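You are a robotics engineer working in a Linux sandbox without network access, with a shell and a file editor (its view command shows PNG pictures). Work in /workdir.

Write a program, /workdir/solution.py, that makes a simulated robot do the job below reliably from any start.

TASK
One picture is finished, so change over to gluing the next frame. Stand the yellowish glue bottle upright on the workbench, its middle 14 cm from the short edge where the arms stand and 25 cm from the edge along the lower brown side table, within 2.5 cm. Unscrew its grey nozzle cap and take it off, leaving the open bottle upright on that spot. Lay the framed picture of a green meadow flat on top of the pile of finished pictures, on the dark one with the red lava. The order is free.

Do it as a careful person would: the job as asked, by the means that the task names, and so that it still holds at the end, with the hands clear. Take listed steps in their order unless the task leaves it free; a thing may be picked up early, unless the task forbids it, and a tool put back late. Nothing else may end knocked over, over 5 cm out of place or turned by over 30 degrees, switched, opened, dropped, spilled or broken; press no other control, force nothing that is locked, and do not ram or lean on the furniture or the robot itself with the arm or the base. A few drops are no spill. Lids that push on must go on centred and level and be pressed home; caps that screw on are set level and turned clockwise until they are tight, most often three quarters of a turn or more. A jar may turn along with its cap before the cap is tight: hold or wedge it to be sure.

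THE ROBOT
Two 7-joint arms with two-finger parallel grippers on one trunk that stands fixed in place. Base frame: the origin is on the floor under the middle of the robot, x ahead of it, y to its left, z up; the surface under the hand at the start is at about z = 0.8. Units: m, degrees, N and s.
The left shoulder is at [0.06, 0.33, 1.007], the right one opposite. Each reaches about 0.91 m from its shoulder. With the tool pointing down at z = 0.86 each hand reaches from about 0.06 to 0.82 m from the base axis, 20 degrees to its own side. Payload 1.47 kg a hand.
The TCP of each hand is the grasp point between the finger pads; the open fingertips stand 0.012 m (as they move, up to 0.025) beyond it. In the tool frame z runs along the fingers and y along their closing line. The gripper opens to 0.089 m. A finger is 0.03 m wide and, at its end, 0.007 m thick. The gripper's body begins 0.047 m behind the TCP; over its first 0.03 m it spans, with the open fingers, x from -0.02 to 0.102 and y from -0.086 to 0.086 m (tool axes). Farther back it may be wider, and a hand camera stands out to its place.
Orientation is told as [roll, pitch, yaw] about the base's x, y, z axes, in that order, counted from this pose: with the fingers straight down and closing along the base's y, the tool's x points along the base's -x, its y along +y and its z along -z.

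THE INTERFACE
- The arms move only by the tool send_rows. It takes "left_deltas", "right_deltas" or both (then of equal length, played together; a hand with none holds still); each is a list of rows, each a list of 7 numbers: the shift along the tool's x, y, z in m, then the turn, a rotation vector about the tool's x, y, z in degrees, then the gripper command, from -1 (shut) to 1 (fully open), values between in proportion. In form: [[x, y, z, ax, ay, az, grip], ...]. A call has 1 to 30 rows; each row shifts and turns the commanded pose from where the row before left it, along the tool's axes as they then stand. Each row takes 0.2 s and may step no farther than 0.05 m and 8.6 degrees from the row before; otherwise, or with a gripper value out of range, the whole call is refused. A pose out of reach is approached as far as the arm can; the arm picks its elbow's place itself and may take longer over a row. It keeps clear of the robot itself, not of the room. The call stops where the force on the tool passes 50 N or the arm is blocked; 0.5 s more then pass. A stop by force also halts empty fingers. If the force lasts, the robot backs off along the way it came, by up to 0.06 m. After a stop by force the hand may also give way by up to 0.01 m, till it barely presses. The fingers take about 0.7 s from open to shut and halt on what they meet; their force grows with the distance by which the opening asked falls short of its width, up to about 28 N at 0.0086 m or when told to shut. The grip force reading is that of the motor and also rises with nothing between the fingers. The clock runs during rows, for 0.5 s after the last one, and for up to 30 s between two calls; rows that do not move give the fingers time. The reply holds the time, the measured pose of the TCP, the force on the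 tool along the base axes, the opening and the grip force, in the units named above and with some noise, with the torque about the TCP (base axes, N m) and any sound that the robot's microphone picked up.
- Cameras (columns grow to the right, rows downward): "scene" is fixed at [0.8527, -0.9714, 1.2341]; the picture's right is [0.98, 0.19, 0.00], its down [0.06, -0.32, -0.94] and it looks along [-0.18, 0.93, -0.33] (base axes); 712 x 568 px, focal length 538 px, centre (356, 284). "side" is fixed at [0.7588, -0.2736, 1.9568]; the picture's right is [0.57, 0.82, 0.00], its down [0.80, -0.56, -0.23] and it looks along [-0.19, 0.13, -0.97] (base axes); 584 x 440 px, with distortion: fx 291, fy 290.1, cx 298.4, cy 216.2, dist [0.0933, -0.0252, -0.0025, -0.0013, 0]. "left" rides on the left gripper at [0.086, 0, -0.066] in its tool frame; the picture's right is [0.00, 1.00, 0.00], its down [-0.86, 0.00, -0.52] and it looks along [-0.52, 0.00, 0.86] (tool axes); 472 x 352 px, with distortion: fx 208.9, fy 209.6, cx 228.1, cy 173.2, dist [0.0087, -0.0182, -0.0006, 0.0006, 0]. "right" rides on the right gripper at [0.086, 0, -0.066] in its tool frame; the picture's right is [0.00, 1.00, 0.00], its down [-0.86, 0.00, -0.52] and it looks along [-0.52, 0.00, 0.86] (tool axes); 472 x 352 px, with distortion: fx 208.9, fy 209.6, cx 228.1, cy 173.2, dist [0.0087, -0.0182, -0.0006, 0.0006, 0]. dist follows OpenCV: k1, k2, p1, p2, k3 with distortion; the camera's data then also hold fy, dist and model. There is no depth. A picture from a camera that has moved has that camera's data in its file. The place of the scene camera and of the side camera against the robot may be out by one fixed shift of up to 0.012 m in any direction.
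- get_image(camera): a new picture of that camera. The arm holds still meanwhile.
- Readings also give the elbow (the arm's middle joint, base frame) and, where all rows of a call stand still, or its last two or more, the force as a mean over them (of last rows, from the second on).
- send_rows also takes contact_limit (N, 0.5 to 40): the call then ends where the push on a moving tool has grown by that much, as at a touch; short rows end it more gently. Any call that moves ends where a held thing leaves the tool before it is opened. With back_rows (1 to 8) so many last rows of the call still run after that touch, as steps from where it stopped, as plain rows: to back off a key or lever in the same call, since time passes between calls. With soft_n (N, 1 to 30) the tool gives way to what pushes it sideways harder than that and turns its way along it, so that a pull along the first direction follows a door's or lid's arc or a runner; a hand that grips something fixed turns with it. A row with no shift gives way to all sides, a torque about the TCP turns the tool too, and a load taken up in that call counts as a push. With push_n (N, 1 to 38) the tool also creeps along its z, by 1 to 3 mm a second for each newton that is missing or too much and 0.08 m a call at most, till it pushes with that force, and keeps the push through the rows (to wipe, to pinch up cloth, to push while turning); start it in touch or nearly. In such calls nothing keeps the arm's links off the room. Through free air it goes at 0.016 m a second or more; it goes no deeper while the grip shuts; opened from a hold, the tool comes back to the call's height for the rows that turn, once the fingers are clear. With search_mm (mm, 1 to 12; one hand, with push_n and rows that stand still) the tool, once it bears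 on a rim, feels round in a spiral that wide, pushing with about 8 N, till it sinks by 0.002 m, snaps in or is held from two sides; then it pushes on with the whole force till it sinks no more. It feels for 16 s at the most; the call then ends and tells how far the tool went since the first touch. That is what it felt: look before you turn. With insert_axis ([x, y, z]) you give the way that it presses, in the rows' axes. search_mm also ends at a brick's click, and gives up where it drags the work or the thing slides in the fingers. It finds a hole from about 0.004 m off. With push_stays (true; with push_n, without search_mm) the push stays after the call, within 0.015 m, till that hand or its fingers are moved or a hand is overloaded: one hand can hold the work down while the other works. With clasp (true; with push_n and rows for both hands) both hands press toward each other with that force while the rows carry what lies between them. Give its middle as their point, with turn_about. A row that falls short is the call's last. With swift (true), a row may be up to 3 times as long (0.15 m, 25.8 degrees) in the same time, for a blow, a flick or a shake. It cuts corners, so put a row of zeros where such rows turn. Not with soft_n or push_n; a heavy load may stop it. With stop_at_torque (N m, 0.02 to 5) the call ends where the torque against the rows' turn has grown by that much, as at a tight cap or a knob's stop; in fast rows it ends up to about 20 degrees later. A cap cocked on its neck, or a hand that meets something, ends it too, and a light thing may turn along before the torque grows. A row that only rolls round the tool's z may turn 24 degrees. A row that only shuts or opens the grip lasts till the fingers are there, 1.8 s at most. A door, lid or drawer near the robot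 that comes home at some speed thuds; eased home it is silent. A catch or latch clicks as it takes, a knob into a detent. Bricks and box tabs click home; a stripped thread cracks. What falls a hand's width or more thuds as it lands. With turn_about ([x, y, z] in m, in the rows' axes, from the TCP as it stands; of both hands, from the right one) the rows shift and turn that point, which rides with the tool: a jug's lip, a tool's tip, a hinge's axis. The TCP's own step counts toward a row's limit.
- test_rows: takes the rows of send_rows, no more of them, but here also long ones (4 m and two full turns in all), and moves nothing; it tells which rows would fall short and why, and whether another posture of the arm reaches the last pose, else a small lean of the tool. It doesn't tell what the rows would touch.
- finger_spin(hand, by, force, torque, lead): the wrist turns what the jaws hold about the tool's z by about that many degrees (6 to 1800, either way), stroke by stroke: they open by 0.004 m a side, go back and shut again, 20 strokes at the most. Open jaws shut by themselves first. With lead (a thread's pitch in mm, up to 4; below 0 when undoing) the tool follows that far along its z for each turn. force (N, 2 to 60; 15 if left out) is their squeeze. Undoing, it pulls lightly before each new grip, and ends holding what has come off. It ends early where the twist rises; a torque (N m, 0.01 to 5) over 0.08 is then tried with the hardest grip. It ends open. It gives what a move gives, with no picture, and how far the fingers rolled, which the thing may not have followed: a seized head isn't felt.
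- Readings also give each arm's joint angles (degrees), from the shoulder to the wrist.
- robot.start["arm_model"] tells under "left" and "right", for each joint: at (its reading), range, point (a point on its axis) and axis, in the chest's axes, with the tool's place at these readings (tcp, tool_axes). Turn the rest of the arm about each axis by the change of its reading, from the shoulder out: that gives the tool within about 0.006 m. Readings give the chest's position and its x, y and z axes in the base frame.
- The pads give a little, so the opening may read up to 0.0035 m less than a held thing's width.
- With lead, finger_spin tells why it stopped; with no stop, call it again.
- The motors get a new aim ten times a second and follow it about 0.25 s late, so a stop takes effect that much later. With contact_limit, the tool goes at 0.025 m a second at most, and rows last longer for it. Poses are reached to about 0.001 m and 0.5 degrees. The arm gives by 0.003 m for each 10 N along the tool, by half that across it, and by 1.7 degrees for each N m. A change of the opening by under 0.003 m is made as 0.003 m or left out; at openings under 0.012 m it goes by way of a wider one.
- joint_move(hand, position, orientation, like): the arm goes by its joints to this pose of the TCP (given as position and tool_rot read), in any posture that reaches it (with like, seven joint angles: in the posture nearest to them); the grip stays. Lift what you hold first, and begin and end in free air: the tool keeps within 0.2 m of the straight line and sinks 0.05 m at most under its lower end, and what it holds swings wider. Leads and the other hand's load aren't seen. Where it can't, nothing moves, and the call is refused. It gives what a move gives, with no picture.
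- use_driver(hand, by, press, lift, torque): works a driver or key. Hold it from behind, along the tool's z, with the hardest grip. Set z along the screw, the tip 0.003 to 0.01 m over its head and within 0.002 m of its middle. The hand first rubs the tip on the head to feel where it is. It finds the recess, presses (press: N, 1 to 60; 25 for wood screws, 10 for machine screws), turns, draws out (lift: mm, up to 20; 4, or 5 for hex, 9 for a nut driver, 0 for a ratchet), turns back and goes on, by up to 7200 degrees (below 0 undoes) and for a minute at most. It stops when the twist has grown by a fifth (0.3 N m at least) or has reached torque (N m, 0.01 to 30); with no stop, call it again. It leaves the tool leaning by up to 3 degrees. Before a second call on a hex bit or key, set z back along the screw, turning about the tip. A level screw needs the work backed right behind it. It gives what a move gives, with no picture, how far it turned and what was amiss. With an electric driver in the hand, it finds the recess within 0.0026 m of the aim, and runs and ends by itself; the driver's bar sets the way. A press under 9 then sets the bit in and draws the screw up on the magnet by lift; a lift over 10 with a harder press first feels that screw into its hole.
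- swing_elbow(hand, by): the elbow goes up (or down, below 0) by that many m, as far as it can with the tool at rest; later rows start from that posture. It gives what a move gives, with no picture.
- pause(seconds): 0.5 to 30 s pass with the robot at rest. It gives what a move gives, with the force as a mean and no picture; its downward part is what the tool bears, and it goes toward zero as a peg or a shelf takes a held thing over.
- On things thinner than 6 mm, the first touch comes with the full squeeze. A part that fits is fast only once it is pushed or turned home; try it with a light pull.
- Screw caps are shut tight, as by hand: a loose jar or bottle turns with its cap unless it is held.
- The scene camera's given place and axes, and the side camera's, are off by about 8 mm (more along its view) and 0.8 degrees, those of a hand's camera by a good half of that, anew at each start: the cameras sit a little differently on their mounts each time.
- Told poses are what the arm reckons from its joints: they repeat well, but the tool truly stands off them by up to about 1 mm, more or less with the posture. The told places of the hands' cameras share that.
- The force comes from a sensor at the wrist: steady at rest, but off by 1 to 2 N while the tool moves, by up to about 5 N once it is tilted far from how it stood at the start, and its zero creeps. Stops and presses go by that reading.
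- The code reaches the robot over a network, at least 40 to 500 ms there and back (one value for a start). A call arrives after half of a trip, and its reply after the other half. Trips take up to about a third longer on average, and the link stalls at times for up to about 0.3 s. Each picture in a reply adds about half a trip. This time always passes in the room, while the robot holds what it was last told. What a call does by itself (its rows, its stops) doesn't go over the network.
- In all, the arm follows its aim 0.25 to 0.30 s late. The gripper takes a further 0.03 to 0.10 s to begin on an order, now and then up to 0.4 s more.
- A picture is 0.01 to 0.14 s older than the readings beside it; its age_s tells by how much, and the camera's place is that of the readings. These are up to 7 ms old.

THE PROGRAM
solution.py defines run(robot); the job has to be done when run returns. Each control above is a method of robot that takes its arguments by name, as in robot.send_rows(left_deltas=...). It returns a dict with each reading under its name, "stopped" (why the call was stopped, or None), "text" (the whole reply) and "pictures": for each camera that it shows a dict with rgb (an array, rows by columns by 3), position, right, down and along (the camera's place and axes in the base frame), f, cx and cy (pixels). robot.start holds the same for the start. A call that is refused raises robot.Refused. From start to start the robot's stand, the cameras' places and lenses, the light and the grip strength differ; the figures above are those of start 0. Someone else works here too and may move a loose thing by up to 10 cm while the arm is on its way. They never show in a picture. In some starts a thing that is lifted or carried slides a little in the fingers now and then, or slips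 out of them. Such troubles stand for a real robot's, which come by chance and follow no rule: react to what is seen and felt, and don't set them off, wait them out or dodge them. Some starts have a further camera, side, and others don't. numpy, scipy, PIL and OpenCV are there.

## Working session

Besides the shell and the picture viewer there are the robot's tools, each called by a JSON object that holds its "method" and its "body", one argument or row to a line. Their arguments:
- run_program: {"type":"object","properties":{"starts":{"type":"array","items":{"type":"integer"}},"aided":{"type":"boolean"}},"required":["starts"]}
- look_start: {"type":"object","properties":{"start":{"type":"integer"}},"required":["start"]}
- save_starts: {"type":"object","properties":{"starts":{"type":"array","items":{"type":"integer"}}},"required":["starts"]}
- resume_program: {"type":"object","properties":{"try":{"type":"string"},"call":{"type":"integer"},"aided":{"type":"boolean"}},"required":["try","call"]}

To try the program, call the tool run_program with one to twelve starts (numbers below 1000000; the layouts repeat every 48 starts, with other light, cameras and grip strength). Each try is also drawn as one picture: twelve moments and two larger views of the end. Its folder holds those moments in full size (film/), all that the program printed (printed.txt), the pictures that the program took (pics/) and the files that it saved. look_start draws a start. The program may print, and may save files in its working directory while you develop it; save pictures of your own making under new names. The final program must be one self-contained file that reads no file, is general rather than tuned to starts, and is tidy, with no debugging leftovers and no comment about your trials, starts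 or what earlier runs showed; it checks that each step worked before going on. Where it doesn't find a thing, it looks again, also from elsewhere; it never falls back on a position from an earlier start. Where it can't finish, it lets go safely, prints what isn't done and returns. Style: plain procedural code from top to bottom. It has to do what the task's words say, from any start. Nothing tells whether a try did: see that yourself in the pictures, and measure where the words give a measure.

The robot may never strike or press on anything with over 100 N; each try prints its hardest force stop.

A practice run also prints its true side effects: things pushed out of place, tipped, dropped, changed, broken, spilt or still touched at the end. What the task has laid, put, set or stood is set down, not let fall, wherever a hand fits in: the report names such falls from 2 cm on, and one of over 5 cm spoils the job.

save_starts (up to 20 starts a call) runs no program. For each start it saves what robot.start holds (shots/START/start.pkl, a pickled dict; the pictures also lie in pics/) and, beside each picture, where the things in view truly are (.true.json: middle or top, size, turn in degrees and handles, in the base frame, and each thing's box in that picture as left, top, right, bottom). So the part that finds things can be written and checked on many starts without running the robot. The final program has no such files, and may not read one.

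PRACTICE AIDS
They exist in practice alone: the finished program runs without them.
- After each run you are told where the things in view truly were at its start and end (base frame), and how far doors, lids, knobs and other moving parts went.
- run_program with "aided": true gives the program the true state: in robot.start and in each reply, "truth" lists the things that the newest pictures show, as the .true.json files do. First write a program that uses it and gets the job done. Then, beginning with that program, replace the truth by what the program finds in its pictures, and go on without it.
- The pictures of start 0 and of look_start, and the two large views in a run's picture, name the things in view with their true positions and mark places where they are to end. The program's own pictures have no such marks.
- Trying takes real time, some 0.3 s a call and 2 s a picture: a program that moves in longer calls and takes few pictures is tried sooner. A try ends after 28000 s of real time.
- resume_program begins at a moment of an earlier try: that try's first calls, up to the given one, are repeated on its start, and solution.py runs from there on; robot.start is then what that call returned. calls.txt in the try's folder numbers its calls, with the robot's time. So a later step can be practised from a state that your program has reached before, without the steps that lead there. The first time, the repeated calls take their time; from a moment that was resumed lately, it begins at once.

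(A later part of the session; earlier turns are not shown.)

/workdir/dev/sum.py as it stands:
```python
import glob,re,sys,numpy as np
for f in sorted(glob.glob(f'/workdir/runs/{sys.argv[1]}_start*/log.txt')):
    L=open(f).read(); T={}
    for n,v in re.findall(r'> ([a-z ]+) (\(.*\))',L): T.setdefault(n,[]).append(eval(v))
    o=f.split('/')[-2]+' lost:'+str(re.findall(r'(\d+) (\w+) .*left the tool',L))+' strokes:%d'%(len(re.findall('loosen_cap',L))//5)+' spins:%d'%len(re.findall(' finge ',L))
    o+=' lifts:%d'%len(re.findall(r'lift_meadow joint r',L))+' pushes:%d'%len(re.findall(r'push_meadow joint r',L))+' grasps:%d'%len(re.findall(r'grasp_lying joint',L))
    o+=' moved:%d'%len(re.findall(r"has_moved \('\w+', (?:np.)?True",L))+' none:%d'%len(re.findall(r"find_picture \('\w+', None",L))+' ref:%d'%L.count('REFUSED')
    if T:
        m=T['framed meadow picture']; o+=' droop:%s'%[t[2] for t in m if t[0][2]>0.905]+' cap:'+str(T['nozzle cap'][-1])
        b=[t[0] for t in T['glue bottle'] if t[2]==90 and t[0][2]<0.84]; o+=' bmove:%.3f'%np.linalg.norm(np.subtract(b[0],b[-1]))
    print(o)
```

{"method": "run_program", "body": {
  "starts": [48,49,51,52,54,55,57,58,60,61,63,64],
  "aided": true
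}}

```text
start 48: the program ran to its end; ended at 238 s after 124 calls; force stops 0; side effects: none; picture: runs/023_start48/film.png
truly, at the start (base frame, m): glue bottle middle [0.475, 0.146, 0.834], turned -26.0 degrees; workbench front top [0.49, -0.03, 0.8], turned -90.0 degrees; framed meadow picture middle [0.78, 0.19, 0.877], turned -90.0 degrees; framed volcano picture middle [0.928, -0.202, 0.877], turned -86.0 degrees; staple gun middle [0.476, -0.366, 0.811], turned -73.0 degrees; staple gun lever middle [0.432, -0.368, 0.811], turned to -0.0 degrees (shut 0.0, open 26.0); staple magazine middle [0.512, -0.386, 0.811], slid to 0.0003 (shut 0.0, open 0.09); board offcut middle [0.543, -0.383, 0.801], turned -90.0 degrees; nozzle cap middle [0.515, 0.229, 0.834], turned -26.0 degrees; empty picture frame middle [0.438, 0.144, 0.811], turned -92.0 degrees; magazine catch middle [0.506, -0.429, 0.811], turned to -0.0 degrees (shut 0.0, open 28.0); board offcut middle [0.469, -0.493, 0.776], turned -90.0 degrees
truly, at the end (base frame, m): glue bottle middle [0.447, -0.168, 0.866], turned 166.0 degrees; workbench front top [0.49, -0.03, 0.8], turned -90.0 degrees; framed meadow picture middle [0.929, -0.202, 0.899], turned -86.0 degrees; framed volcano picture middle [0.928, -0.202, 0.877], turned -86.0 degrees; packing tape roll middle [0.461, -0.538, 0.799], turned -90.0 degrees; staple gun lever middle [0.432, -0.368, 0.811], turned to -0.0 degrees (shut 0.0, open 26.0); magazine catch middle [0.506, -0.429, 0.811], turned to -0.0 degrees (shut 0.0, open 28.0); staple magazine middle [0.512, -0.386, 0.811], slid to 0.0003 (shut 0.0, open 0.09); staple gun middle [0.476, -0.366, 0.811], turned -73.0 degrees; board offcut middle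 [0.469, -0.493, 0.776], turned -90.0 degrees
truly, parts that move: staple gun lever turns from 0 (shut) to 26 (open) degrees: -0 at the start, -0 to -0 on the way, -0 at the end; staple magazine slides from 0 (shut) to 90 (open) mm: 0.3 at the start, 0.3 to 0.3 on the way, 0.3 at the end; magazine catch turns from 0 (shut) to 28 (open) degrees: -0 at the start, -0 to -0 on the way, -0 at the end
Done: the meadow picture lies on the pile and the open bottle stands on its spot.

start 49: the program ran to its end; ended at 251 s after 124 calls; force stops 0; side effects: none; picture: runs/023_start49/film.png
truly, at the start (base frame, m): glue bottle middle [0.375, 0.146, 0.834], turned -26.0 degrees; workbench front top [0.39, -0.03, 0.8], turned -90.0 degrees; framed meadow picture middle [0.68, 0.19, 0.877], turned -90.0 degrees; framed volcano picture middle [0.828, -0.201, 0.877], turned -86.0 degrees; nozzle cap middle [0.414, 0.229, 0.834], turned -26.0 degrees; empty picture frame middle [0.337, 0.144, 0.811], turned -92.0 degrees; staple gun middle [0.376, -0.366, 0.811], turned -73.0 degrees; staple gun lever middle [0.332, -0.368, 0.811], turned to -0.0 degrees (shut 0.0, open 26.0); staple magazine middle [0.412, -0.386, 0.811], slid to 0.0003 (shut 0.0, open 0.09); board offcut middle [0.443, -0.383, 0.801], turned -90.0 degrees
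truly, at the end (base frame, m): glue bottle middle [0.35, -0.17, 0.866], turned 166.0 degrees; workbench front top [0.39, -0.03, 0.8], turned -90.0 degrees; framed meadow picture middle [0.828, -0.204, 0.899], turned -87.0 degrees; framed volcano picture middle [0.828, -0.201, 0.877], turned -86.0 degrees; magazine catch middle [0.406, -0.429, 0.811], turned to -0.0 degrees (shut 0.0, open 28.0); packing tape roll middle [0.361, -0.538, 0.799], turned -90.0 degrees; staple magazine middle [0.412, -0.386, 0.811], slid to 0.0003 (shut 0.0, open 0.09); staple gun lever middle [0.332, -0.368, 0.811], turned to -0.0 degrees (shut 0.0, open 26.0); staple gun middle [0.376, -0.366, 0.811], turned -73.0 degrees; board offcut middle [0.369, -0.493, 0.776], turned -90.0 degrees; staple box middle [0.513, -0.518, 0.789], turned 179.0 degrees
truly, parts that move: staple gun lever turns from 0 (shut) to 26 (open) degrees: -0 at the start, -0 to -0 on the way, -0 at the end; staple magazine slides from 0 (shut) to 90 (open) mm: 0.3 at the start, 0.3 to 0.3 on the way, 0.3 at the end; magazine catch turns from 0 (shut) to 28 (open) degrees: -0 at the start, -0 to -0 on the way, -0 at the end
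Done: the meadow picture lies on the pile and the open bottle stands on its spot.

start 51: the program ran to its end; ended at 269 s after 124 calls; force stops 0; side effects: none; picture: runs/023_start51/film.png
truly, at the start (base frame, m): glue bottle middle [0.475, 0.146, 0.834], turned -26.0 degrees; workbench front top [0.49, -0.03, 0.8], turned -90.0 degrees; framed meadow picture middle [0.78, 0.19, 0.877], turned -90.0 degrees; framed volcano picture middle [0.928, -0.202, 0.877], turned -86.0 degrees; empty picture frame middle [0.438, 0.144, 0.811], turned -92.0 degrees; nozzle cap middle [0.515, 0.229, 0.834], turned -26.0 degrees; staple gun middle [0.476, -0.366, 0.811], turned -73.0 degrees; staple gun lever middle [0.432, -0.368, 0.811], turned to -0.0 degrees (shut 0.0, open 26.0); staple magazine middle [0.512, -0.386, 0.811], slid to 0.0003 (shut 0.0, open 0.09); board offcut middle [0.543, -0.383, 0.801], turned -90.0 degrees; magazine catch middle [0.506, -0.429, 0.811], turned to -0.0 degrees (shut 0.0, open 28.0)
truly, at the end (base frame, m): glue bottle middle [0.446, -0.168, 0.866], turned 168.0 degrees; workbench front top [0.49, -0.03, 0.8], turned -90.0 degrees; framed meadow picture middle [0.923, -0.202, 0.899], turned -85.0 degrees; framed volcano picture middle [0.928, -0.202, 0.877], turned -86.0 degrees; packing tape roll middle [0.461, -0.538, 0.799], turned -90.0 degrees; staple gun lever middle [0.432, -0.368, 0.811], turned to -0.0 degrees (shut 0.0, open 26.0); magazine catch middle [0.506, -0.429, 0.811], turned to -0.0 degrees (shut 0.0, open 28.0); staple magazine middle [0.512, -0.386, 0.811], slid to 0.0003 (shut 0.0, open 0.09); staple gun middle [0.476, -0.366, 0.811], turned -73.0 degrees; board offcut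 middle [0.469, -0.493, 0.776], turned -90.0 degrees; moulding chip middle [0.508, -0.525, 0.777], turned -90.0 degrees; board offcut middle [0.543, -0.383, 0.801], turned -90.0 degrees
truly, parts that move: staple gun lever turns from 0 (shut) to 26 (open) degrees: -0 at the start, -0 to -0 on the way, -0 at the end; staple magazine slides from 0 (shut) to 90 (open) mm: 0.3 at the start, 0.3 to 0.3 on the way, 0.3 at the end; magazine catch turns from 0 (shut) to 28 (open) degrees: -0 at the start, -0 to -0 on the way, -0 at the end
Done: the meadow picture lies on the pile and the open bottle stands on its spot.

start 52: the program ran to its end; ended at 260 s after 133 calls; force stops 0; side effects: none; picture: runs/023_start52/film.png
truly, at the start (base frame, m): glue bottle middle [0.375, 0.146, 0.834], turned -26.0 degrees; workbench front top [0.39, -0.03, 0.8], turned -90.0 degrees; framed meadow picture middle [0.68, 0.19, 0.877], turned -90.0 degrees; framed volcano picture middle [0.828, -0.202, 0.877], turned -86.0 degrees; nozzle cap middle [0.415, 0.229, 0.834], turned -26.0 degrees; empty picture frame middle [0.338, 0.144, 0.811], turned -92.0 degrees; staple gun middle [0.376, -0.366, 0.811], turned -73.0 degrees; staple gun lever middle [0.332, -0.368, 0.811], turned to -0.0 degrees (shut 0.0, open 26.0); staple magazine middle [0.412, -0.386, 0.811], slid to 0.0003 (shut 0.0, open 0.09); board offcut middle [0.443, -0.383, 0.801], turned -90.0 degrees; magazine catch middle [0.406, -0.429, 0.811], turned to -0.0 degrees (shut 0.0, open 28.0)
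truly, at the end (base frame, m): glue bottle middle [0.35, -0.17, 0.866], turned 169.0 degrees; workbench front top [0.39, -0.03, 0.8], turned -90.0 degrees; framed meadow picture middle [0.827, -0.203, 0.899], turned -86.0 degrees; framed volcano picture middle [0.828, -0.202, 0.877], turned -86.0 degrees; magazine catch middle [0.406, -0.429, 0.811], turned to -0.0 degrees (shut 0.0, open 28.0); packing tape roll middle [0.361, -0.538, 0.799], turned -90.0 degrees; staple magazine middle [0.412, -0.386, 0.811], slid to 0.0003 (shut 0.0, open 0.09); staple gun lever middle [0.332, -0.368, 0.811], turned to -0.0 degrees (shut 0.0, open 26.0); staple gun middle [0.376, -0.366, 0.811], turned -73.0 degrees; board offcut middle [0.443, -0.383, 0.801], turned -90.0 degrees; board offcut middle [0.369, -0.493, 0.776], turned -90.0 degrees; staple box middle [0.513, -0.518, 0.789], turned 179.0 degrees
truly, parts that move: staple gun lever turns from 0 (shut) to 26 (open) degrees: -0 at the start, -0 to -0 on the way, -0 at the end; staple magazine slides from 0 (shut) to 90 (open) mm: 0.3 at the start, 0.3 to 0.3 on the way, 0.3 at the end; magazine catch turns from 0 (shut) to 28 (open) degrees: -0 at the start, -0 to -0 on the way, -0 at the end
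Done: the meadow picture lies on the pile and the open bottle stands on its spot.

start 54: the program ran to its end; ended at 250 s after 133 calls; force stops 0; side effects: none; picture: runs/023_start54/film.png
truly, at the start (base frame, m): glue bottle middle [0.475, 0.146, 0.834], turned -26.0 degrees; workbench front top [0.49, -0.03, 0.8], turned -90.0 degrees; framed meadow picture middle [0.78, 0.19, 0.877], turned -90.0 degrees; framed volcano picture middle [0.928, -0.202, 0.877], turned -86.0 degrees; nozzle cap middle [0.515, 0.229, 0.834], turned -26.0 degrees; empty picture frame middle [0.438, 0.144, 0.811], turned -92.0 degrees; staple gun middle [0.476, -0.366, 0.811], turned -73.0 degrees; staple gun lever middle [0.432, -0.368, 0.811], turned to -0.0 degrees (shut 0.0, open 26.0); staple magazine middle [0.512, -0.386, 0.811], slid to 0.0003 (shut 0.0, open 0.09); board offcut middle [0.543, -0.383, 0.801], turned -90.0 degrees; magazine catch middle [0.506, -0.429, 0.811], turned to -0.0 degrees (shut 0.0, open 28.0)
truly, at the end (base frame, m): glue bottle middle [0.447, -0.169, 0.866], turned 168.0 degrees; workbench front top [0.49, -0.03, 0.8], turned -90.0 degrees; framed meadow picture middle [0.928, -0.201, 0.899], turned -87.0 degrees; framed volcano picture middle [0.928, -0.202, 0.877], turned -86.0 degrees; packing tape roll middle [0.461, -0.538, 0.799], turned -90.0 degrees; staple gun lever middle [0.432, -0.368, 0.811], turned to -0.0 degrees (shut 0.0, open 26.0); magazine catch middle [0.506, -0.429, 0.811], turned to -0.0 degrees (shut 0.0, open 28.0); staple magazine middle [0.512, -0.386, 0.811], slid to 0.0003 (shut 0.0, open 0.09); staple gun middle [0.476, -0.366, 0.811], turned -73.0 degrees; board offcut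 middle [0.469, -0.493, 0.776], turned -90.0 degrees; moulding chip middle [0.508, -0.525, 0.777], turned -90.0 degrees; board offcut middle [0.543, -0.383, 0.801], turned -90.0 degrees
truly, parts that move: staple gun lever turns from 0 (shut) to 26 (open) degrees: -0 at the start, -0 to -0 on the way, -0 at the end; staple magazine slides from 0 (shut) to 90 (open) mm: 0.3 at the start, 0.3 to 0.3 on the way, 0.3 at the end; magazine catch turns from 0 (shut) to 28 (open) degrees: -0 at the start, -0 to -0 on the way, -0 at the end
Done: the meadow picture lies on the pile and the open bottle stands on its spot.

start 55: the program ran to its end; ended at 287 s after 133 calls; force stops 0; side effects: none; picture: runs/023_start55/film.png
truly, at the start (base frame, m): glue bottle middle [0.375, 0.146, 0.834], turned -26.0 degrees; workbench front top [0.39, -0.03, 0.8], turned -90.0 degrees; framed meadow picture middle [0.68, 0.19, 0.877], turned -90.0 degrees; framed volcano picture middle [0.828, -0.202, 0.877], turned -86.0 degrees; nozzle cap middle [0.415, 0.229, 0.834], turned -26.0 degrees; empty picture frame middle [0.338, 0.144, 0.811], turned -92.0 degrees; pine test block middle [0.68, 0.19, 0.817], turned -90.0 degrees; staple gun middle [0.376, -0.366, 0.811], turned -73.0 degrees; staple gun lever middle [0.332, -0.368, 0.811], turned to -0.0 degrees (shut 0.0, open 26.0); staple magazine middle [0.412, -0.386, 0.811], slid to 0.0003 (shut 0.0, open 0.09); board offcut middle [0.443, -0.383, 0.801], turned -90.0 degrees; magazine catch middle [0.406, -0.429, 0.811], turned to -0.0 degrees (shut 0.0, open 28.0)
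truly, at the end (base frame, m): glue bottle middle [0.347, -0.168, 0.866], turned 168.0 degrees; workbench front top [0.39, -0.03, 0.8], turned -90.0 degrees; framed meadow picture middle [0.828, -0.203, 0.899], turned -86.0 degrees; framed volcano picture middle [0.828, -0.202, 0.877], turned -86.0 degrees; magazine catch middle [0.406, -0.429, 0.811], turned to -0.0 degrees (shut 0.0, open 28.0); packing tape roll middle [0.361, -0.538, 0.799], turned -90.0 degrees; staple magazine middle [0.412, -0.386, 0.811], slid to 0.0003 (shut 0.0, open 0.09); staple gun lever middle [0.332, -0.368, 0.811], turned to -0.0 degrees (shut 0.0, open 26.0); staple gun middle [0.376, -0.366, 0.811], turned -73.0 degrees; board offcut middle [0.443, -0.383, 0.801], turned -90.0 degrees; board offcut middle [0.369, -0.493, 0.776], turned -90.0 degrees; moulding chip middle [0.408, -0.525, 0.777], turned -90.0 degrees; staple box middle [0.513, -0.518, 0.789], turned 179.0 degrees
truly, parts that move: staple gun lever turns from 0 (shut) to 26 (open) degrees: -0 at the start, -0 to -0 on the way, -0 at the end; staple magazine slides from 0 (shut) to 90 (open) mm: 0.3 at the start, 0.3 to 0.3 on the way, 0.3 at the end; magazine catch turns from 0 (shut) to 28 (open) degrees: -0 at the start, -0 to -0 on the way, -0 at the end
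Done: the meadow picture lies on the pile and the open bottle stands on its spot.

start 57: the program ran to its end; ended at 246 s after 124 calls; force stops 0; side effects: none; picture: runs/023_start57/film.png
truly, at the start (base frame, m): glue bottle middle [0.475, 0.146, 0.834], turned -26.0 degrees; workbench front top [0.49, -0.03, 0.8], turned -90.0 degrees; framed meadow picture middle [0.78, 0.19, 0.877], turned -90.0 degrees; framed volcano picture middle [0.928, -0.202, 0.877], turned -86.0 degrees; nozzle cap middle [0.515, 0.229, 0.834], turned -26.0 degrees; empty picture frame middle [0.438, 0.144, 0.811], turned -92.0 degrees; staple gun middle [0.476, -0.366, 0.811], turned -73.0 degrees; staple gun lever middle [0.432, -0.368, 0.811], turned to -0.0 degrees (shut 0.0, open 26.0); staple magazine middle [0.512, -0.386, 0.811], slid to 0.0003 (shut 0.0, open 0.09)
truly, at the end (base frame, m): glue bottle middle [0.447, -0.17, 0.866], turned 167.0 degrees; workbench front top [0.49, -0.03, 0.8], turned -90.0 degrees; framed meadow picture middle [0.921, -0.199, 0.899], turned -87.0 degrees; framed volcano picture middle [0.928, -0.202, 0.877], turned -86.0 degrees; packing tape roll middle [0.461, -0.538, 0.799], turned -90.0 degrees; staple gun lever middle [0.432, -0.368, 0.811], turned to -0.0 degrees (shut 0.0, open 26.0); magazine catch middle [0.506, -0.429, 0.811], turned to -0.0 degrees (shut 0.0, open 28.0); staple magazine middle [0.512, -0.386, 0.811], slid to 0.0003 (shut 0.0, open 0.09); staple gun middle [0.476, -0.366, 0.811], turned -73.0 degrees; board offcut middle [0.469, -0.493, 0.776], turned -90.0 degrees; moulding chip middle [0.508, -0.525, 0.777], turned -90.0 degrees; board offcut middle [0.543, -0.383, 0.801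], turned -90.0 degrees
truly, parts that move: staple gun lever turns from 0 (shut) to 26 (open) degrees: -0 at the start, -0 to -0 on the way, -0 at the end; staple magazine slides from 0 (shut) to 90 (open) mm: 0.3 at the start, 0.3 to 0.3 on the way, 0.3 at the end; magazine catch turns from 0 (shut) to 28 (open) degrees: -0 at the start, -0 to -0 on the way, -0 at the end
Done: the meadow picture lies on the pile and the open bottle stands on its spot.

start 58: the program ran to its end; ended at 250 s after 133 calls; force stops 0; side effects: none; picture: runs/023_start58/film.png
truly, at the start (base frame, m): glue bottle middle [0.375, 0.146, 0.834], turned -26.0 degrees; workbench front top [0.39, -0.03, 0.8], turned -90.0 degrees; framed meadow picture middle [0.68, 0.19, 0.877], turned -90.0 degrees; framed volcano picture middle [0.828, -0.202, 0.877], turned -86.0 degrees; nozzle cap middle [0.415, 0.229, 0.834], turned -26.0 degrees; empty picture frame middle [0.338, 0.144, 0.811], turned -92.0 degrees; staple gun middle [0.376, -0.366, 0.811], turned -73.0 degrees; staple gun lever middle [0.332, -0.368, 0.811], turned to -0.0 degrees (shut 0.0, open 26.0); staple magazine middle [0.412, -0.386, 0.811], slid to 0.0003 (shut 0.0, open 0.09); board offcut middle [0.443, -0.383, 0.801], turned -90.0 degrees; magazine catch middle [0.406, -0.429, 0.811], turned to -0.0 degrees (shut 0.0, open 28.0)
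truly, at the end (base frame, m): glue bottle middle [0.349, -0.169, 0.866], turned 168.0 degrees; workbench front top [0.39, -0.03, 0.8], turned -90.0 degrees; framed meadow picture middle [0.827, -0.202, 0.899], turned -86.0 degrees; framed volcano picture middle [0.829, -0.202, 0.877], turned -86.0 degrees; magazine catch middle [0.406, -0.429, 0.811], turned to -0.0 degrees (shut 0.0, open 28.0); packing tape roll middle [0.361, -0.538, 0.799], turned -90.0 degrees; staple magazine middle [0.412, -0.386, 0.811], slid to 0.0003 (shut 0.0, open 0.09); staple gun lever middle [0.332, -0.368, 0.811], turned to -0.0 degrees (shut 0.0, open 26.0); staple gun middle [0.376, -0.366, 0.811], turned -73.0 degrees; board offcut middle [0.443, -0.383, 0.801], turned -90.0 degrees; board offcut middle [0.369, -0.493, 0.776], turned -90.0 degrees; moulding chip middle [0.408, -0.525, 0.777], turned -90.0 degrees; staple box middle [0.513, -0.518, 0.789], turned 179.0 degrees
truly, parts that move: staple gun lever turns from 0 (shut) to 26 (open) degrees: -0 at the start, -0 to -0 on the way, -0 at the end; staple magazine slides from 0 (shut) to 90 (open) mm: 0.3 at the start, 0.3 to 0.3 on the way, 0.3 at the end; magazine catch turns from 0 (shut) to 28 (open) degrees: -0 at the start, -0 to -0 on the way, -0 at the end
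Done: the meadow picture lies on the pile and the open bottle stands on its spot.

start 60: the program ran to its end; ended at 268 s after 124 calls; force stops 0; side effects: none; picture: runs/023_start60/film.png
truly, at the start (base frame, m): glue bottle middle [0.475, 0.146, 0.834], turned -26.0 degrees; workbench front top [0.49, -0.03, 0.8], turned -90.0 degrees; framed meadow picture middle [0.78, 0.19, 0.877], turned -90.0 degrees; framed volcano picture middle [0.928, -0.202, 0.877], turned -86.0 degrees; nozzle cap middle [0.515, 0.229, 0.834], turned -26.0 degrees; empty picture frame middle [0.438, 0.144, 0.811], turned -92.0 degrees; staple gun middle [0.476, -0.366, 0.811], turned -73.0 degrees; staple gun lever middle [0.432, -0.368, 0.811], turned to -0.0 degrees (shut 0.0, open 26.0); pine test block middle [0.78, 0.19, 0.817], turned -90.0 degrees
truly, at the end (base frame, m): glue bottle middle [0.446, -0.168, 0.866], turned 168.0 degrees; workbench front top [0.49, -0.03, 0.8], turned -90.0 degrees; framed meadow picture middle [0.929, -0.203, 0.899], turned -86.0 degrees; framed volcano picture middle [0.929, -0.202, 0.877], turned -86.0 degrees; packing tape roll middle [0.461, -0.538, 0.799], turned -90.0 degrees; staple gun lever middle [0.432, -0.368, 0.811], turned to -0.0 degrees (shut 0.0, open 26.0); magazine catch middle [0.506, -0.429, 0.811], turned to -0.0 degrees (shut 0.0, open 28.0); staple magazine middle [0.512, -0.386, 0.811], slid to 0.0003 (shut 0.0, open 0.09); staple gun middle [0.476, -0.366, 0.811], turned -73.0 degrees; board offcut middle [0.469, -0.493, 0.776], turned -90.0 degrees; moulding chip middle [0.508, -0.525, 0.777], turned -90.0 degrees; board offcut middle [0.543, -0.383, 0.801], turned -90.0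 degrees
truly, parts that move: staple gun lever turns from 0 (shut) to 26 (open) degrees: -0 at the start, -0 to -0 on the way, -0 at the end; staple magazine slides from 0 (shut) to 90 (open) mm: 0.3 at the start, 0.3 to 0.3 on the way, 0.3 at the end; magazine catch turns from 0 (shut) to 28 (open) degrees: -0 at the start, -0 to -0 on the way, -0 at the end
Done: the meadow picture lies on the pile and the open bottle stands on its spot.

start 61: the program ran to its end; ended at 250 s after 133 calls; force stops 0; side effects: none; picture: runs/023_start61/film.png
truly, at the start (base frame, m): glue bottle middle [0.375, 0.146, 0.834], turned -26.0 degrees; workbench front top [0.39, -0.03, 0.8], turned -90.0 degrees; framed meadow picture middle [0.68, 0.19, 0.877], turned -90.0 degrees; framed volcano picture middle [0.828, -0.202, 0.877], turned -86.0 degrees; nozzle cap middle [0.415, 0.229, 0.834], turned -26.0 degrees; empty picture frame middle [0.338, 0.144, 0.811], turned -92.0 degrees; pine test block middle [0.68, 0.19, 0.817], turned -90.0 degrees; staple gun middle [0.376, -0.366, 0.811], turned -73.0 degrees; staple gun lever middle [0.332, -0.368, 0.811], turned to -0.0 degrees (shut 0.0, open 26.0); staple magazine middle [0.412, -0.386, 0.811], slid to 0.0003 (shut 0.0, open 0.09); board offcut middle [0.443, -0.383, 0.801], turned -90.0 degrees; magazine catch middle [0.406, -0.429, 0.811], turned to -0.0 degrees (shut 0.0, open 28.0)
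truly, at the end (base frame, m): glue bottle middle [0.348, -0.17, 0.866], turned 168.0 degrees; workbench front top [0.39, -0.03, 0.8], turned -90.0 degrees; framed meadow picture middle [0.828, -0.203, 0.899], turned -87.0 degrees; framed volcano picture middle [0.828, -0.202, 0.877], turned -86.0 degrees; magazine catch middle [0.406, -0.429, 0.811], turned to -0.0 degrees (shut 0.0, open 28.0); packing tape roll middle [0.361, -0.538, 0.799], turned -90.0 degrees; staple magazine middle [0.412, -0.386, 0.811], slid to 0.0003 (shut 0.0, open 0.09); staple gun lever middle [0.332, -0.368, 0.811], turned to -0.0 degrees (shut 0.0, open 26.0); staple gun middle [0.376, -0.366, 0.811], turned -73.0 degrees; board offcut middle [0.443, -0.383, 0.801], turned -90.0 degrees; board offcut middle [0.369, -0.493, 0.776], turned -90.0 degrees; moulding chip middle [0.408, -0.525, 0.777], turned -90.0 degrees; staple box middle [0.513, -0.518, 0.789], turned 179.0 degrees
truly, parts that move: staple gun lever turns from 0 (shut) to 26 (open) degrees: -0 at the start, -0 to -0 on the way, -0 at the end; staple magazine slides from 0 (shut) to 90 (open) mm: 0.3 at the start, 0.3 to 0.3 on the way, 0.3 at the end; magazine catch turns from 0 (shut) to 28 (open) degrees: -0 at the start, -0 to -0 on the way, -0 at the end
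Done: the meadow picture lies on the pile and the open bottle stands on its spot.

start 63: the program ran to its end; ended at 259 s after 124 calls; force stops 0; side effects: none; picture: runs/023_start63/film.png
truly, at the start (base frame, m): glue bottle middle [0.475, 0.146, 0.834], turned -26.0 degrees; workbench front top [0.49, -0.03, 0.8], turned -90.0 degrees; framed meadow picture middle [0.78, 0.19, 0.877], turned -90.0 degrees; framed volcano picture middle [0.928, -0.201, 0.877], turned -86.0 degrees; empty picture frame middle [0.437, 0.144, 0.811], turned -92.0 degrees; nozzle cap middle [0.514, 0.229, 0.834], turned -26.0 degrees; staple gun middle [0.476, -0.366, 0.811], turned -73.0 degrees; staple gun lever middle [0.432, -0.368, 0.811], turned to -0.0 degrees (shut 0.0, open 26.0); staple magazine middle [0.512, -0.386, 0.811], slid to 0.0003 (shut 0.0, open 0.09); magazine catch middle [0.506, -0.429, 0.811], turned to -0.0 degrees (shut 0.0, open 28.0)
truly, at the end (base frame, m): glue bottle middle [0.449, -0.169, 0.866], turned 169.0 degrees; workbench front top [0.49, -0.03, 0.8], turned -90.0 degrees; framed meadow picture middle [0.928, -0.198, 0.899], turned -87.0 degrees; framed volcano picture middle [0.928, -0.202, 0.877], turned -86.0 degrees; packing tape roll middle [0.461, -0.538, 0.799], turned -90.0 degrees; staple gun lever middle [0.432, -0.368, 0.811], turned to -0.0 degrees (shut 0.0, open 26.0); magazine catch middle [0.506, -0.429, 0.811], turned to -0.0 degrees (shut 0.0, open 28.0); staple magazine middle [0.512, -0.386, 0.811], slid to 0.0003 (shut 0.0, open 0.09); staple gun middle [0.476, -0.366, 0.811], turned -73.0 degrees; board offcut middle [0.469, -0.493, 0.776], turned -90.0 degrees
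truly, parts that move: staple gun lever turns from 0 (shut) to 26 (open) degrees: -0 at the start, -0 to -0 on the way, -0 at the end; staple magazine slides from 0 (shut) to 90 (open) mm: 0.3 at the start, 0.3 to 0.3 on the way, 0.3 at the end; magazine catch turns from 0 (shut) to 28 (open) degrees: -0 at the start, -0 to -0 on the way, -0 at the end
Done: the meadow picture lies on the pile and the open bottle stands on its spot.

start 64: the program ran to its end; ended at 255 s after 124 calls; force stops 0; side effects: none; picture: runs/023_start64/film.png
truly, at the start (base frame, m): glue bottle middle [0.375, 0.146, 0.834], turned -26.0 degrees; workbench front top [0.39, -0.03, 0.8], turned -90.0 degrees; framed meadow picture middle [0.68, 0.19, 0.877], turned -90.0 degrees; framed volcano picture middle [0.828, -0.201, 0.877], turned -86.0 degrees; nozzle cap middle [0.414, 0.229, 0.834], turned -26.0 degrees; empty picture frame middle [0.337, 0.144, 0.811], turned -92.0 degrees; staple gun middle [0.376, -0.366, 0.811], turned -73.0 degrees; staple gun lever middle [0.332, -0.368, 0.811], turned to -0.0 degrees (shut 0.0, open 26.0); staple magazine middle [0.412, -0.386, 0.811], slid to 0.0003 (shut 0.0, open 0.09); board offcut middle [0.443, -0.383, 0.801], turned -90.0 degrees
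truly, at the end (base frame, m): glue bottle middle [0.348, -0.169, 0.866], turned 167.0 degrees; workbench front top [0.39, -0.03, 0.8], turned -90.0 degrees; framed meadow picture middle [0.827, -0.202, 0.899], turned -86.0 degrees; framed volcano picture middle [0.828, -0.201, 0.877], turned -86.0 degrees; magazine catch middle [0.406, -0.429, 0.811], turned to -0.0 degrees (shut 0.0, open 28.0); packing tape roll middle [0.361, -0.538, 0.799], turned -90.0 degrees; staple magazine middle [0.412, -0.386, 0.811], slid to 0.0003 (shut 0.0, open 0.09); staple gun lever middle [0.332, -0.368, 0.811], turned to -0.0 degrees (shut 0.0, open 26.0); staple gun middle [0.376, -0.366, 0.811], turned -73.0 degrees; board offcut middle [0.443, -0.383, 0.801], turned -90.0 degrees; board offcut middle [0.369, -0.493, 0.776], turned -90.0 degrees; moulding chip middle [0.408, -0.525, 0.777], turned -90.0 degrees; staple box middle [0.513, -0.518, 0.789], turned 179.0 degrees
truly, parts that move: staple gun lever turns from 0 (shut) to 26 (open) degrees: -0 at the start, -0 to -0 on the way, -0 at the end; staple magazine slides from 0 (shut) to 90 (open) mm: 0.3 at the start, 0.3 to 0.3 on the way, 0.3 at the end; magazine catch turns from 0 (shut) to 28 (open) degrees: -0 at the start, -0 to -0 on the way, -0 at the end
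Done: the meadow picture lies on the pile and the open bottle stands on its spot.
```

```bash
cd /workdir; python3 dev/sum.py 023
```

```text
023_start48 lost:[] strokes:1 spins:1 lifts:1 pushes:1 grasps:1 moved:0 none:0 ref:0 droop:[1, 0] cap:([0.577, -0.18, 0.838], -129.0, 0) bmove:0.000
023_start49 lost:[] strokes:1 spins:1 lifts:1 pushes:1 grasps:1 moved:0 none:0 ref:0 droop:[1, 4] cap:([0.48, -0.183, 0.838], -122.0, 0) bmove:0.001
023_start51 lost:[] strokes:1 spins:1 lifts:1 pushes:1 grasps:1 moved:0 none:0 ref:0 droop:[1, 1] cap:([0.576, -0.178, 0.838], -128.0, 0) bmove:0.001
023_start52 lost:[] strokes:2 spins:1 lifts:1 pushes:1 grasps:1 moved:0 none:0 ref:0 droop:[0, 1] cap:([0.479, -0.181, 0.838], -119.0, 0) bmove:0.003
023_start54 lost:[] strokes:2 spins:1 lifts:1 pushes:1 grasps:1 moved:0 none:0 ref:0 droop:[0, 1] cap:([0.577, -0.181, 0.838], -120.0, 0) bmove:0.002
023_start55 lost:[] strokes:2 spins:1 lifts:1 pushes:1 grasps:1 moved:0 none:0 ref:0 droop:[0, 1] cap:([0.477, -0.181, 0.838], -121.0, 0) bmove:0.001
023_start57 lost:[] strokes:1 spins:1 lifts:1 pushes:1 grasps:1 moved:0 none:0 ref:0 droop:[1, 1] cap:([0.576, -0.181, 0.838], -148.0, 0) bmove:0.001
023_start58 lost:[] strokes:2 spins:1 lifts:1 pushes:1 grasps:1 moved:0 none:0 ref:0 droop:[0, 0] cap:([0.479, -0.181, 0.838], -120.0, 0) bmove:0.001
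023_start60 lost:[] strokes:1 spins:1 lifts:1 pushes:1 grasps:1 moved:0 none:0 ref:0 droop:[1, 5] cap:([0.577, -0.179, 0.838], 174.0, 0) bmove:0.001
023_start61 lost:[] strokes:2 spins:1 lifts:1 pushes:1 grasps:1 moved:0 none:0 ref:0 droop:[1, 1] cap:([0.478, -0.181, 0.838], -125.0, 0) bmove:0.001
023_start63 lost:[] strokes:1 spins:1 lifts:1 pushes:1 grasps:1 moved:0 none:0 ref:0 droop:[0, 3] cap:([0.58, -0.18, 0.838], -72.0, 0) bmove:0.001
023_start64 lost:[] strokes:1 spins:1 lifts:1 pushes:1 grasps:1 moved:0 none:0 ref:0 droop:[0, 0] cap:([0.479, -0.18, 0.838], -74.0, 0) bmove:0.000
```

```bash
cd /workdir && wc dev/main.py && sed -n 1,330p dev/main.py
```

```text
  899  4973 39853 dev/main.py
"""Change over to gluing the next frame.

The right hand takes the meadow picture by its near rail, lays it on the volcano picture and
pushes it home. The left hand stands the glue bottle on its spot and holds it there while the
right hand unscrews the cap and sets it down. Everything is found with the two hand cameras.
"""
import cv2
import numpy as np
from scipy.ndimage import map_coordinates, maximum_filter
from scipy.optimize import least_squares, minimize
from scipy.spatial.transform import Rotation

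# The job and the things (m).
BENCH = 0.8                  # height of the workbench
FROM_NEAR_EDGE = 0.14        # the bottle's spot on it
FROM_SIDE_EDGE = 0.25
EDGE_BAND = 0.005            # the pale band that juts out along the near edge
HALF_DEPTH = 0.1395          # a framed picture: half of its short side,
HALF_WIDTH = 0.178           # half of its long side,
THICK = 0.022                # its thickness
RAIL = 0.009                 # and the width of its black rail
RADIUS = 0.034               # the bottle: its radius,
HALF_HEIGHT = 0.066          # half of its height without the cap,
NOZZLE_TIP = 0.196           # its height with the cap
COLLAR = 0.0295              # and the width of the cap's collar

# The hands (m, degrees).
OPEN = 0.089
PALM = 0.047                 # how far the palm lies behind the TCP,
WRIST = 0.26                 # and the wrist
BITE = 0.008                 # how far the TCP goes in over a picture's edge
SKEW = 4                     # heading of that grip, against the picture
OVERHANG = 0.08              # the picture is laid this far short, as room for the lower finger
HOLD_HEADING = -20           # how the left hand holds the standing bottle
HOLD_PITCH = 10
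CAP_HEADING = -110           # where the right hand's strokes on the cap begin
LEFT_SHOULDER = (0.06, 0.33)
RIGHT_SHOULDER = (0.06, -0.33)
LEFT_REACH = 0.635           # how far from its shoulder the left hand takes things from above

# Places to look from: hand, position of the TCP, heading and pitch of the fingers.
LEFT_REST = ("left", (0.55, 0.46, 1.24), -55, 36)
LEFT_NEAR = ("left", (0.40, 0.08, 1.20), 0, 65)
LEFT_FAR = ("left", (0.55, 0.22, 1.20), 0, 58)
LEFT_ACROSS = ("left", (0.60, 0.14, 1.20), -50, 40)
RIGHT_REST = ("right", (0.38, -0.50, 1.20), 50, 50)
RIGHT_NEAR = ("right", (0.33, -0.28, 1.20), 0, 80)
RIGHT_FAR = ("right", (0.62, -0.20, 1.20), 0, 50)
RIGHT_ACROSS = ("right", (0.60, -0.36, 1.20), 30, 48)

UP = np.array([0.0, 0.0, 1.0])
FINGERS_DOWN = np.diag([-1.0, 1.0, -1.0])

state = {}


# ------------------------------------------------------------------ geometry

def unit(vector):
    return vector / np.linalg.norm(vector, axis=-1, keepdims=True)


def along(heading):
    """The level direction of a heading, or of each of several."""
    angle = np.radians(heading)
    return np.stack([np.cos(angle), np.sin(angle), 0 * angle], -1)


def heading_of(vector):
    return np.degrees(np.arctan2(vector[1], vector[0]))


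def tilt_of(vector):
    """The angle of a unit vector from straight up."""
    return np.degrees(np.arccos(np.clip(vector[2], -1, 1)))


def wrap(angle, period=360):
    return (angle + period / 2) % period - period / 2


def turned(vector):
    """The matrix of a rotation vector in degrees."""
    return Rotation.from_rotvec(vector, degrees=True).as_matrix()


def twist_between(axes, other):
    return Rotation.from_matrix(axes.T @ other).as_rotvec(degrees=True)


def tool(heading, pitch):
    """Tool axes: the fingers point along the heading, pitched down, with the camera on top."""
    left = along(heading + 90)
    ahead = turned(pitch * left) @ along(heading)
    return np.stack([np.cross(ahead, left), -left, ahead], 1)


def edge_tool(heading, pitch):
    """The same, rolled so that one finger lies above the other."""
    return tool(heading, pitch) @ turned(-90 * UP)


def grid(xs, ys, z):
    return np.stack(np.broadcast_arrays(xs[:, None], ys[None, :], z), -1)


# ------------------------------------------------------------------ moving

def act(control, **arguments):
    """Call a control of the robot, keep its readings and tell why it stopped, if it did."""
    state["reading"] = getattr(state["robot"], control)(**arguments)
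    return state["reading"]["stopped"]


def read(hand, name):
    return np.array(state["reading"][f"{hand}_{name}"])


def pose(hand):
    rotation = Rotation.from_euler("xyz", read(hand, "tool_rot"), degrees=True)
    return read(hand, "position"), rotation.as_matrix() @ FINGERS_DOWN


def send(hand, rows, **limits):
    """Play rows of shifts and turns with the hand's present opening."""
    command = 2 * state["width"][hand] / OPEN - 1
    rows = [[*map(float, row), float(command)] for row in rows]
    for first in range(0, len(rows), 30):
        stopped = act("send_rows", **{f"{hand}_deltas": rows[first:first + 30]}, **limits)
        if stopped:
            return stopped
    return None


def grip(hand, width):
    """Open or shut the fingers and give the opening that they reach."""
    state["width"][hand] = min(width, OPEN)
    send(hand, [np.zeros(6)])
    return float(read(hand, "opening"))


def holds(hand, *widths):
    """Whether the fingers squeeze a thing of one of these widths."""
    return read(hand, "grasp_force") > 8 and min(abs(read(hand, "opening") - widths)) < 0.005


def move(hand, position=None, axes=None, width=None, step=0.03, turn=6.0, **limits):
    """Move the TCP in a straight line. Gives None, or the reason why it didn't get there."""
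    start, start_axes = pose(hand)
    position = start if position is None else position
    axes = start_axes if axes is None else axes
    if width is not None:
        state["width"][hand] = width
    shift, twist = position - start, twist_between(start_axes, axes)
    count = int(max(np.linalg.norm(shift) / step, np.linalg.norm(twist) / turn)) + 1
    rows = [np.r_[shift @ start_axes @ turned(twist * i / count), twist] / count
            for i in range(count)]
    stopped = send(hand, rows, **limits)
    end, end_axes = pose(hand)
    short = np.linalg.norm(end - position) > 0.01 or np.linalg.norm(twist_between(end_axes, axes)) > 4
    return stopped or ("the arm fell short" if short else None)


def shift_by(hand, shift, **options):
    return move(hand, pose(hand)[0] + shift, **options)


def roll(hand, degrees):
    """Roll the tool briskly about its z."""
    count = int(abs(degrees) / 24.001) + 1
    return send(hand, [[0, 0, 0, 0, 0, degrees / count]] * count)


def unwound(hand, heading):
    """About the last joint's angle for a heading of the hand."""
    return wrap(25 + (heading if hand == "left" else -heading))


def travel(hand, position, axes, like=None):
    """Go through free air by the joints, with the elbow up and the wrist unwound."""
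    if like is None:
        like = [35, -10, -15, 105, -10, 60, unwound(hand, heading_of(axes[:, 1]) + 90)]
    orientation = Rotation.from_matrix(axes @ FINGERS_DOWN).as_euler("xyz", degrees=True)
    stopped = act("joint_move", hand=hand, position=[float(v) for v in position],
                  orientation=orientation.tolist(), like=[float(v) for v in like])
    if stopped:
        raise RuntimeError(f"the {hand} arm was stopped on its way: {stopped}")


def go_to(station):
    hand, position, heading, pitch = station
    if np.linalg.norm(pose(hand)[0] - position) > 0.01:
        travel(hand, position, tool(heading, pitch))
    if state["width"][hand] < OPEN:
        grip(hand, OPEN)


def withdraw(hand):
    """Set down whatever the hand holds, let go of it and draw the hand back and up."""
    position, axes = pose(hand)
    if holds(hand, THICK, COLLAR, 2 * RADIUS):
        move(hand, np.r_[position[:2], BENCH + 0.02], step=0.002, contact_limit=2)
    if pose(hand)[0][2] < BENCH + 0.2:
        grip(hand, read(hand, "opening") + 0.022)
        shift_by(hand, -0.07 * axes[:, 2], step=0.015)
        if abs(axes[2, 1]) > 0.7:
            shift_by(hand, 0.1 * UP, axes=edge_tool(heading_of(axes[:, 2]) - 20, 12))
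        else:
            move(hand, np.r_[pose(hand)[0][:2], BENCH + 0.27])


def rest_hands():
    for station in (RIGHT_REST, LEFT_REST):
        withdraw(station[0])
        go_to(station)


# ------------------------------------------------------------------ cameras

def make_view(hand, picture):
    return dict(picture, hand=hand, position=np.array(picture["position"], float),
                axes=np.stack([picture["right"], picture["down"], picture["along"]], 1),
                dist=np.array(picture.get("dist", np.zeros(5)), float),
                fy=picture.get("fy", picture["f"]))


def snapshot(hand):
    return make_view(hand, state["robot"].get_image(camera=hand)["pictures"][hand])


def remounted(view, error):
    """The view, with its camera shifted and turned by the error of its mount."""
    return dict(view, position=view["position"] + view["axes"] @ error[:3],
                axes=view["axes"] @ turned(error[3:]))


def sample(view, layer, points):
    """What a layer of the view shows at points in the room; 0 outside the picture."""
    local = (points - view["position"]) @ view["axes"]
    x, y = np.moveaxis(local[..., :2] / np.maximum(local[..., 2:], 1e-3), -1, 0)
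    r2 = x * x + y * y
    k1, k2, p1, p2, k3 = view["dist"]
    gain = np.where(r2 < 2.5, 1 + r2 * (k1 + r2 * (k2 + r2 * k3)), 1e3)
    column = view["cx"] + view["f"] * (x * gain + 2 * p1 * x * y + p2 * (r2 + 2 * x * x))
    row = view["cy"] + view["fy"] * (y * gain + 2 * p2 * x * y + p1 * (r2 + 2 * y * y))
    return map_coordinates(view[layer], [row, column], order=1)


def features(view):
    """Feature points of a view, as directions from its camera, and their descriptors."""
    grey = cv2.cvtColor(view["rgb"], cv2.COLOR_RGB2GRAY)
    sift = cv2.SIFT_create(contrastThreshold=0.015, enable_precise_upscale=True)
    points, descriptors = sift.detectAndCompute(grey, None)
    lens = np.array([[view["f"], 0, view["cx"]], [0, view["fy"], view["cy"]], [0, 0, 1]])
    flat = cv2.undistortPoints(np.array([[p.pt] for p in points]), lens, view["dist"])[:, 0]
    return unit(np.c_[flat, np.ones(len(flat))]), descriptors


def ray_miss(a, b, rays_a, rays_b):
    """The angle by which pairs of rays from two views miss, and the height where they cross."""
    rays_a, rays_b = rays_a @ a["axes"].T, rays_b @ b["axes"].T
    normal = np.cross(rays_a, rays_b)
    square = (normal ** 2).sum(1) + 1e-12
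    base = b["position"] - a["position"]
    far_a = (np.cross(base, rays_b) * normal).sum(1) / square
    far_b = (np.cross(base, rays_a) * normal).sum(1) / square
    miss = normal @ base / np.sqrt(square) / (np.hypot(far_a, far_b) + 1e-9)
    return miss, a["position"][2] + far_a * rays_a[:, 2]


def calibrate(views):
    """Find the errors of both hand cameras' mounts from features that the views share."""
    found = [features(view) for view in views]
    pairs = []
    for i, (rays_i, marks_i) in enumerate(found):
        for j, (rays_j, marks_j) in enumerate(found[:i]):
            matches = [best for best, second in cv2.BFMatcher().knnMatch(marks_i, marks_j, k=2)
                       if best.distance < 0.75 * second.distance]
            a = rays_i[[match.queryIdx for match in matches]]
            b = rays_j[[match.trainIdx for match in matches]]
            miss, height = ray_miss(views[i], views[j], a, b)
            good = (abs(miss) < 0.04) & (abs(height - BENCH - 0.03) < 0.1)
            pairs.append((i, j, a[good], b[good]))

    def mounts(errors):
        return dict(zip(("left", "right"), errors.reshape(2, 6) * np.repeat([0.008, 0.9], 3)))

    def misses(errors):
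        moved = [remounted(view, mounts(errors)[view["hand"]]) for view in views]
        return np.concatenate([ray_miss(moved[i], moved[j], a, b)[0] / 0.002
                               for i, j, a, b in pairs] + [errors])

    errors = least_squares(misses, np.zeros(12), loss="soft_l1").x
    state["mount"] = mounts(least_squares(misses, errors, loss="cauchy").x)


def tinted(view):
    """Add as layers what the gripper leaves free, its brightness and its red and blue tints."""
    rgb = cv2.GaussianBlur(view["rgb"].astype(np.float32), (0, 0), 0.6) + 4
    rows, columns = np.indices(rgb.shape[:2])
    down, right = (rows - view["cy"]) / view["fy"], (columns - view["cx"]) / view["f"]
    free = (down < 0.13) | ((abs(right) < 0.28) & (down < 0.7))
    return dict(view, free=1.0 * free, light=rgb.max(2) * free,
                reddish=np.log(rgb[..., 0] / rgb[..., 1]), bluish=np.log(rgb[..., 2] / rgb[..., 1]))


def learn_bench_tint(views):
    """Each camera's tint of the bench under the hands serves as its white."""
    points = grid(np.arange(0.35, 0.6, 0.005), np.arange(-0.3, 0.35, 0.005), BENCH)
    state["white"] = {}
    for hand in ("left", "right"):
        own = [tinted(view) for view in views if view["hand"] == hand]
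        light, red, blue = (np.array([sample(view, layer, points) for view in own])
                            for layer in ("light", "reddish", "bluish"))
        good = (light > 90) & (light < 254)
        state["white"][hand] = np.median(red[good]), np.median(blue[good])


def prepared(view):
    """The view with its mount corrected and with a layer for each colour that is looked for."""
    view = tinted(remounted(view, state["mount"][view["hand"]]))
    white = state["white"][view["hand"]]
    red, blue, lit = view["reddish"] - white[0], view["bluish"] - white[1], view["light"] > 60
    view["bench"] = 1.0 * (lit & (abs(red) < 0.07) & (abs(blue) < 0.1))
    view["green"] = 1.0 * (lit & (red < -0.1) & (red > -0.9) & (blue < -0.25))
    view["lava"] = 1.0 * (lit & (red > 0.4) & (blue > -0.3))
    view["yellow"] = np.clip((-blue - 0.04) / 0.12, 0, 1) * (lit & (abs(red) < 0.08) & (blue > -0.5))
    view["purple"] = np.clip((blue - 0.1) / 0.25, 0, 1) * (lit & (abs(red + 0.02) < 0.12))
    return view
```

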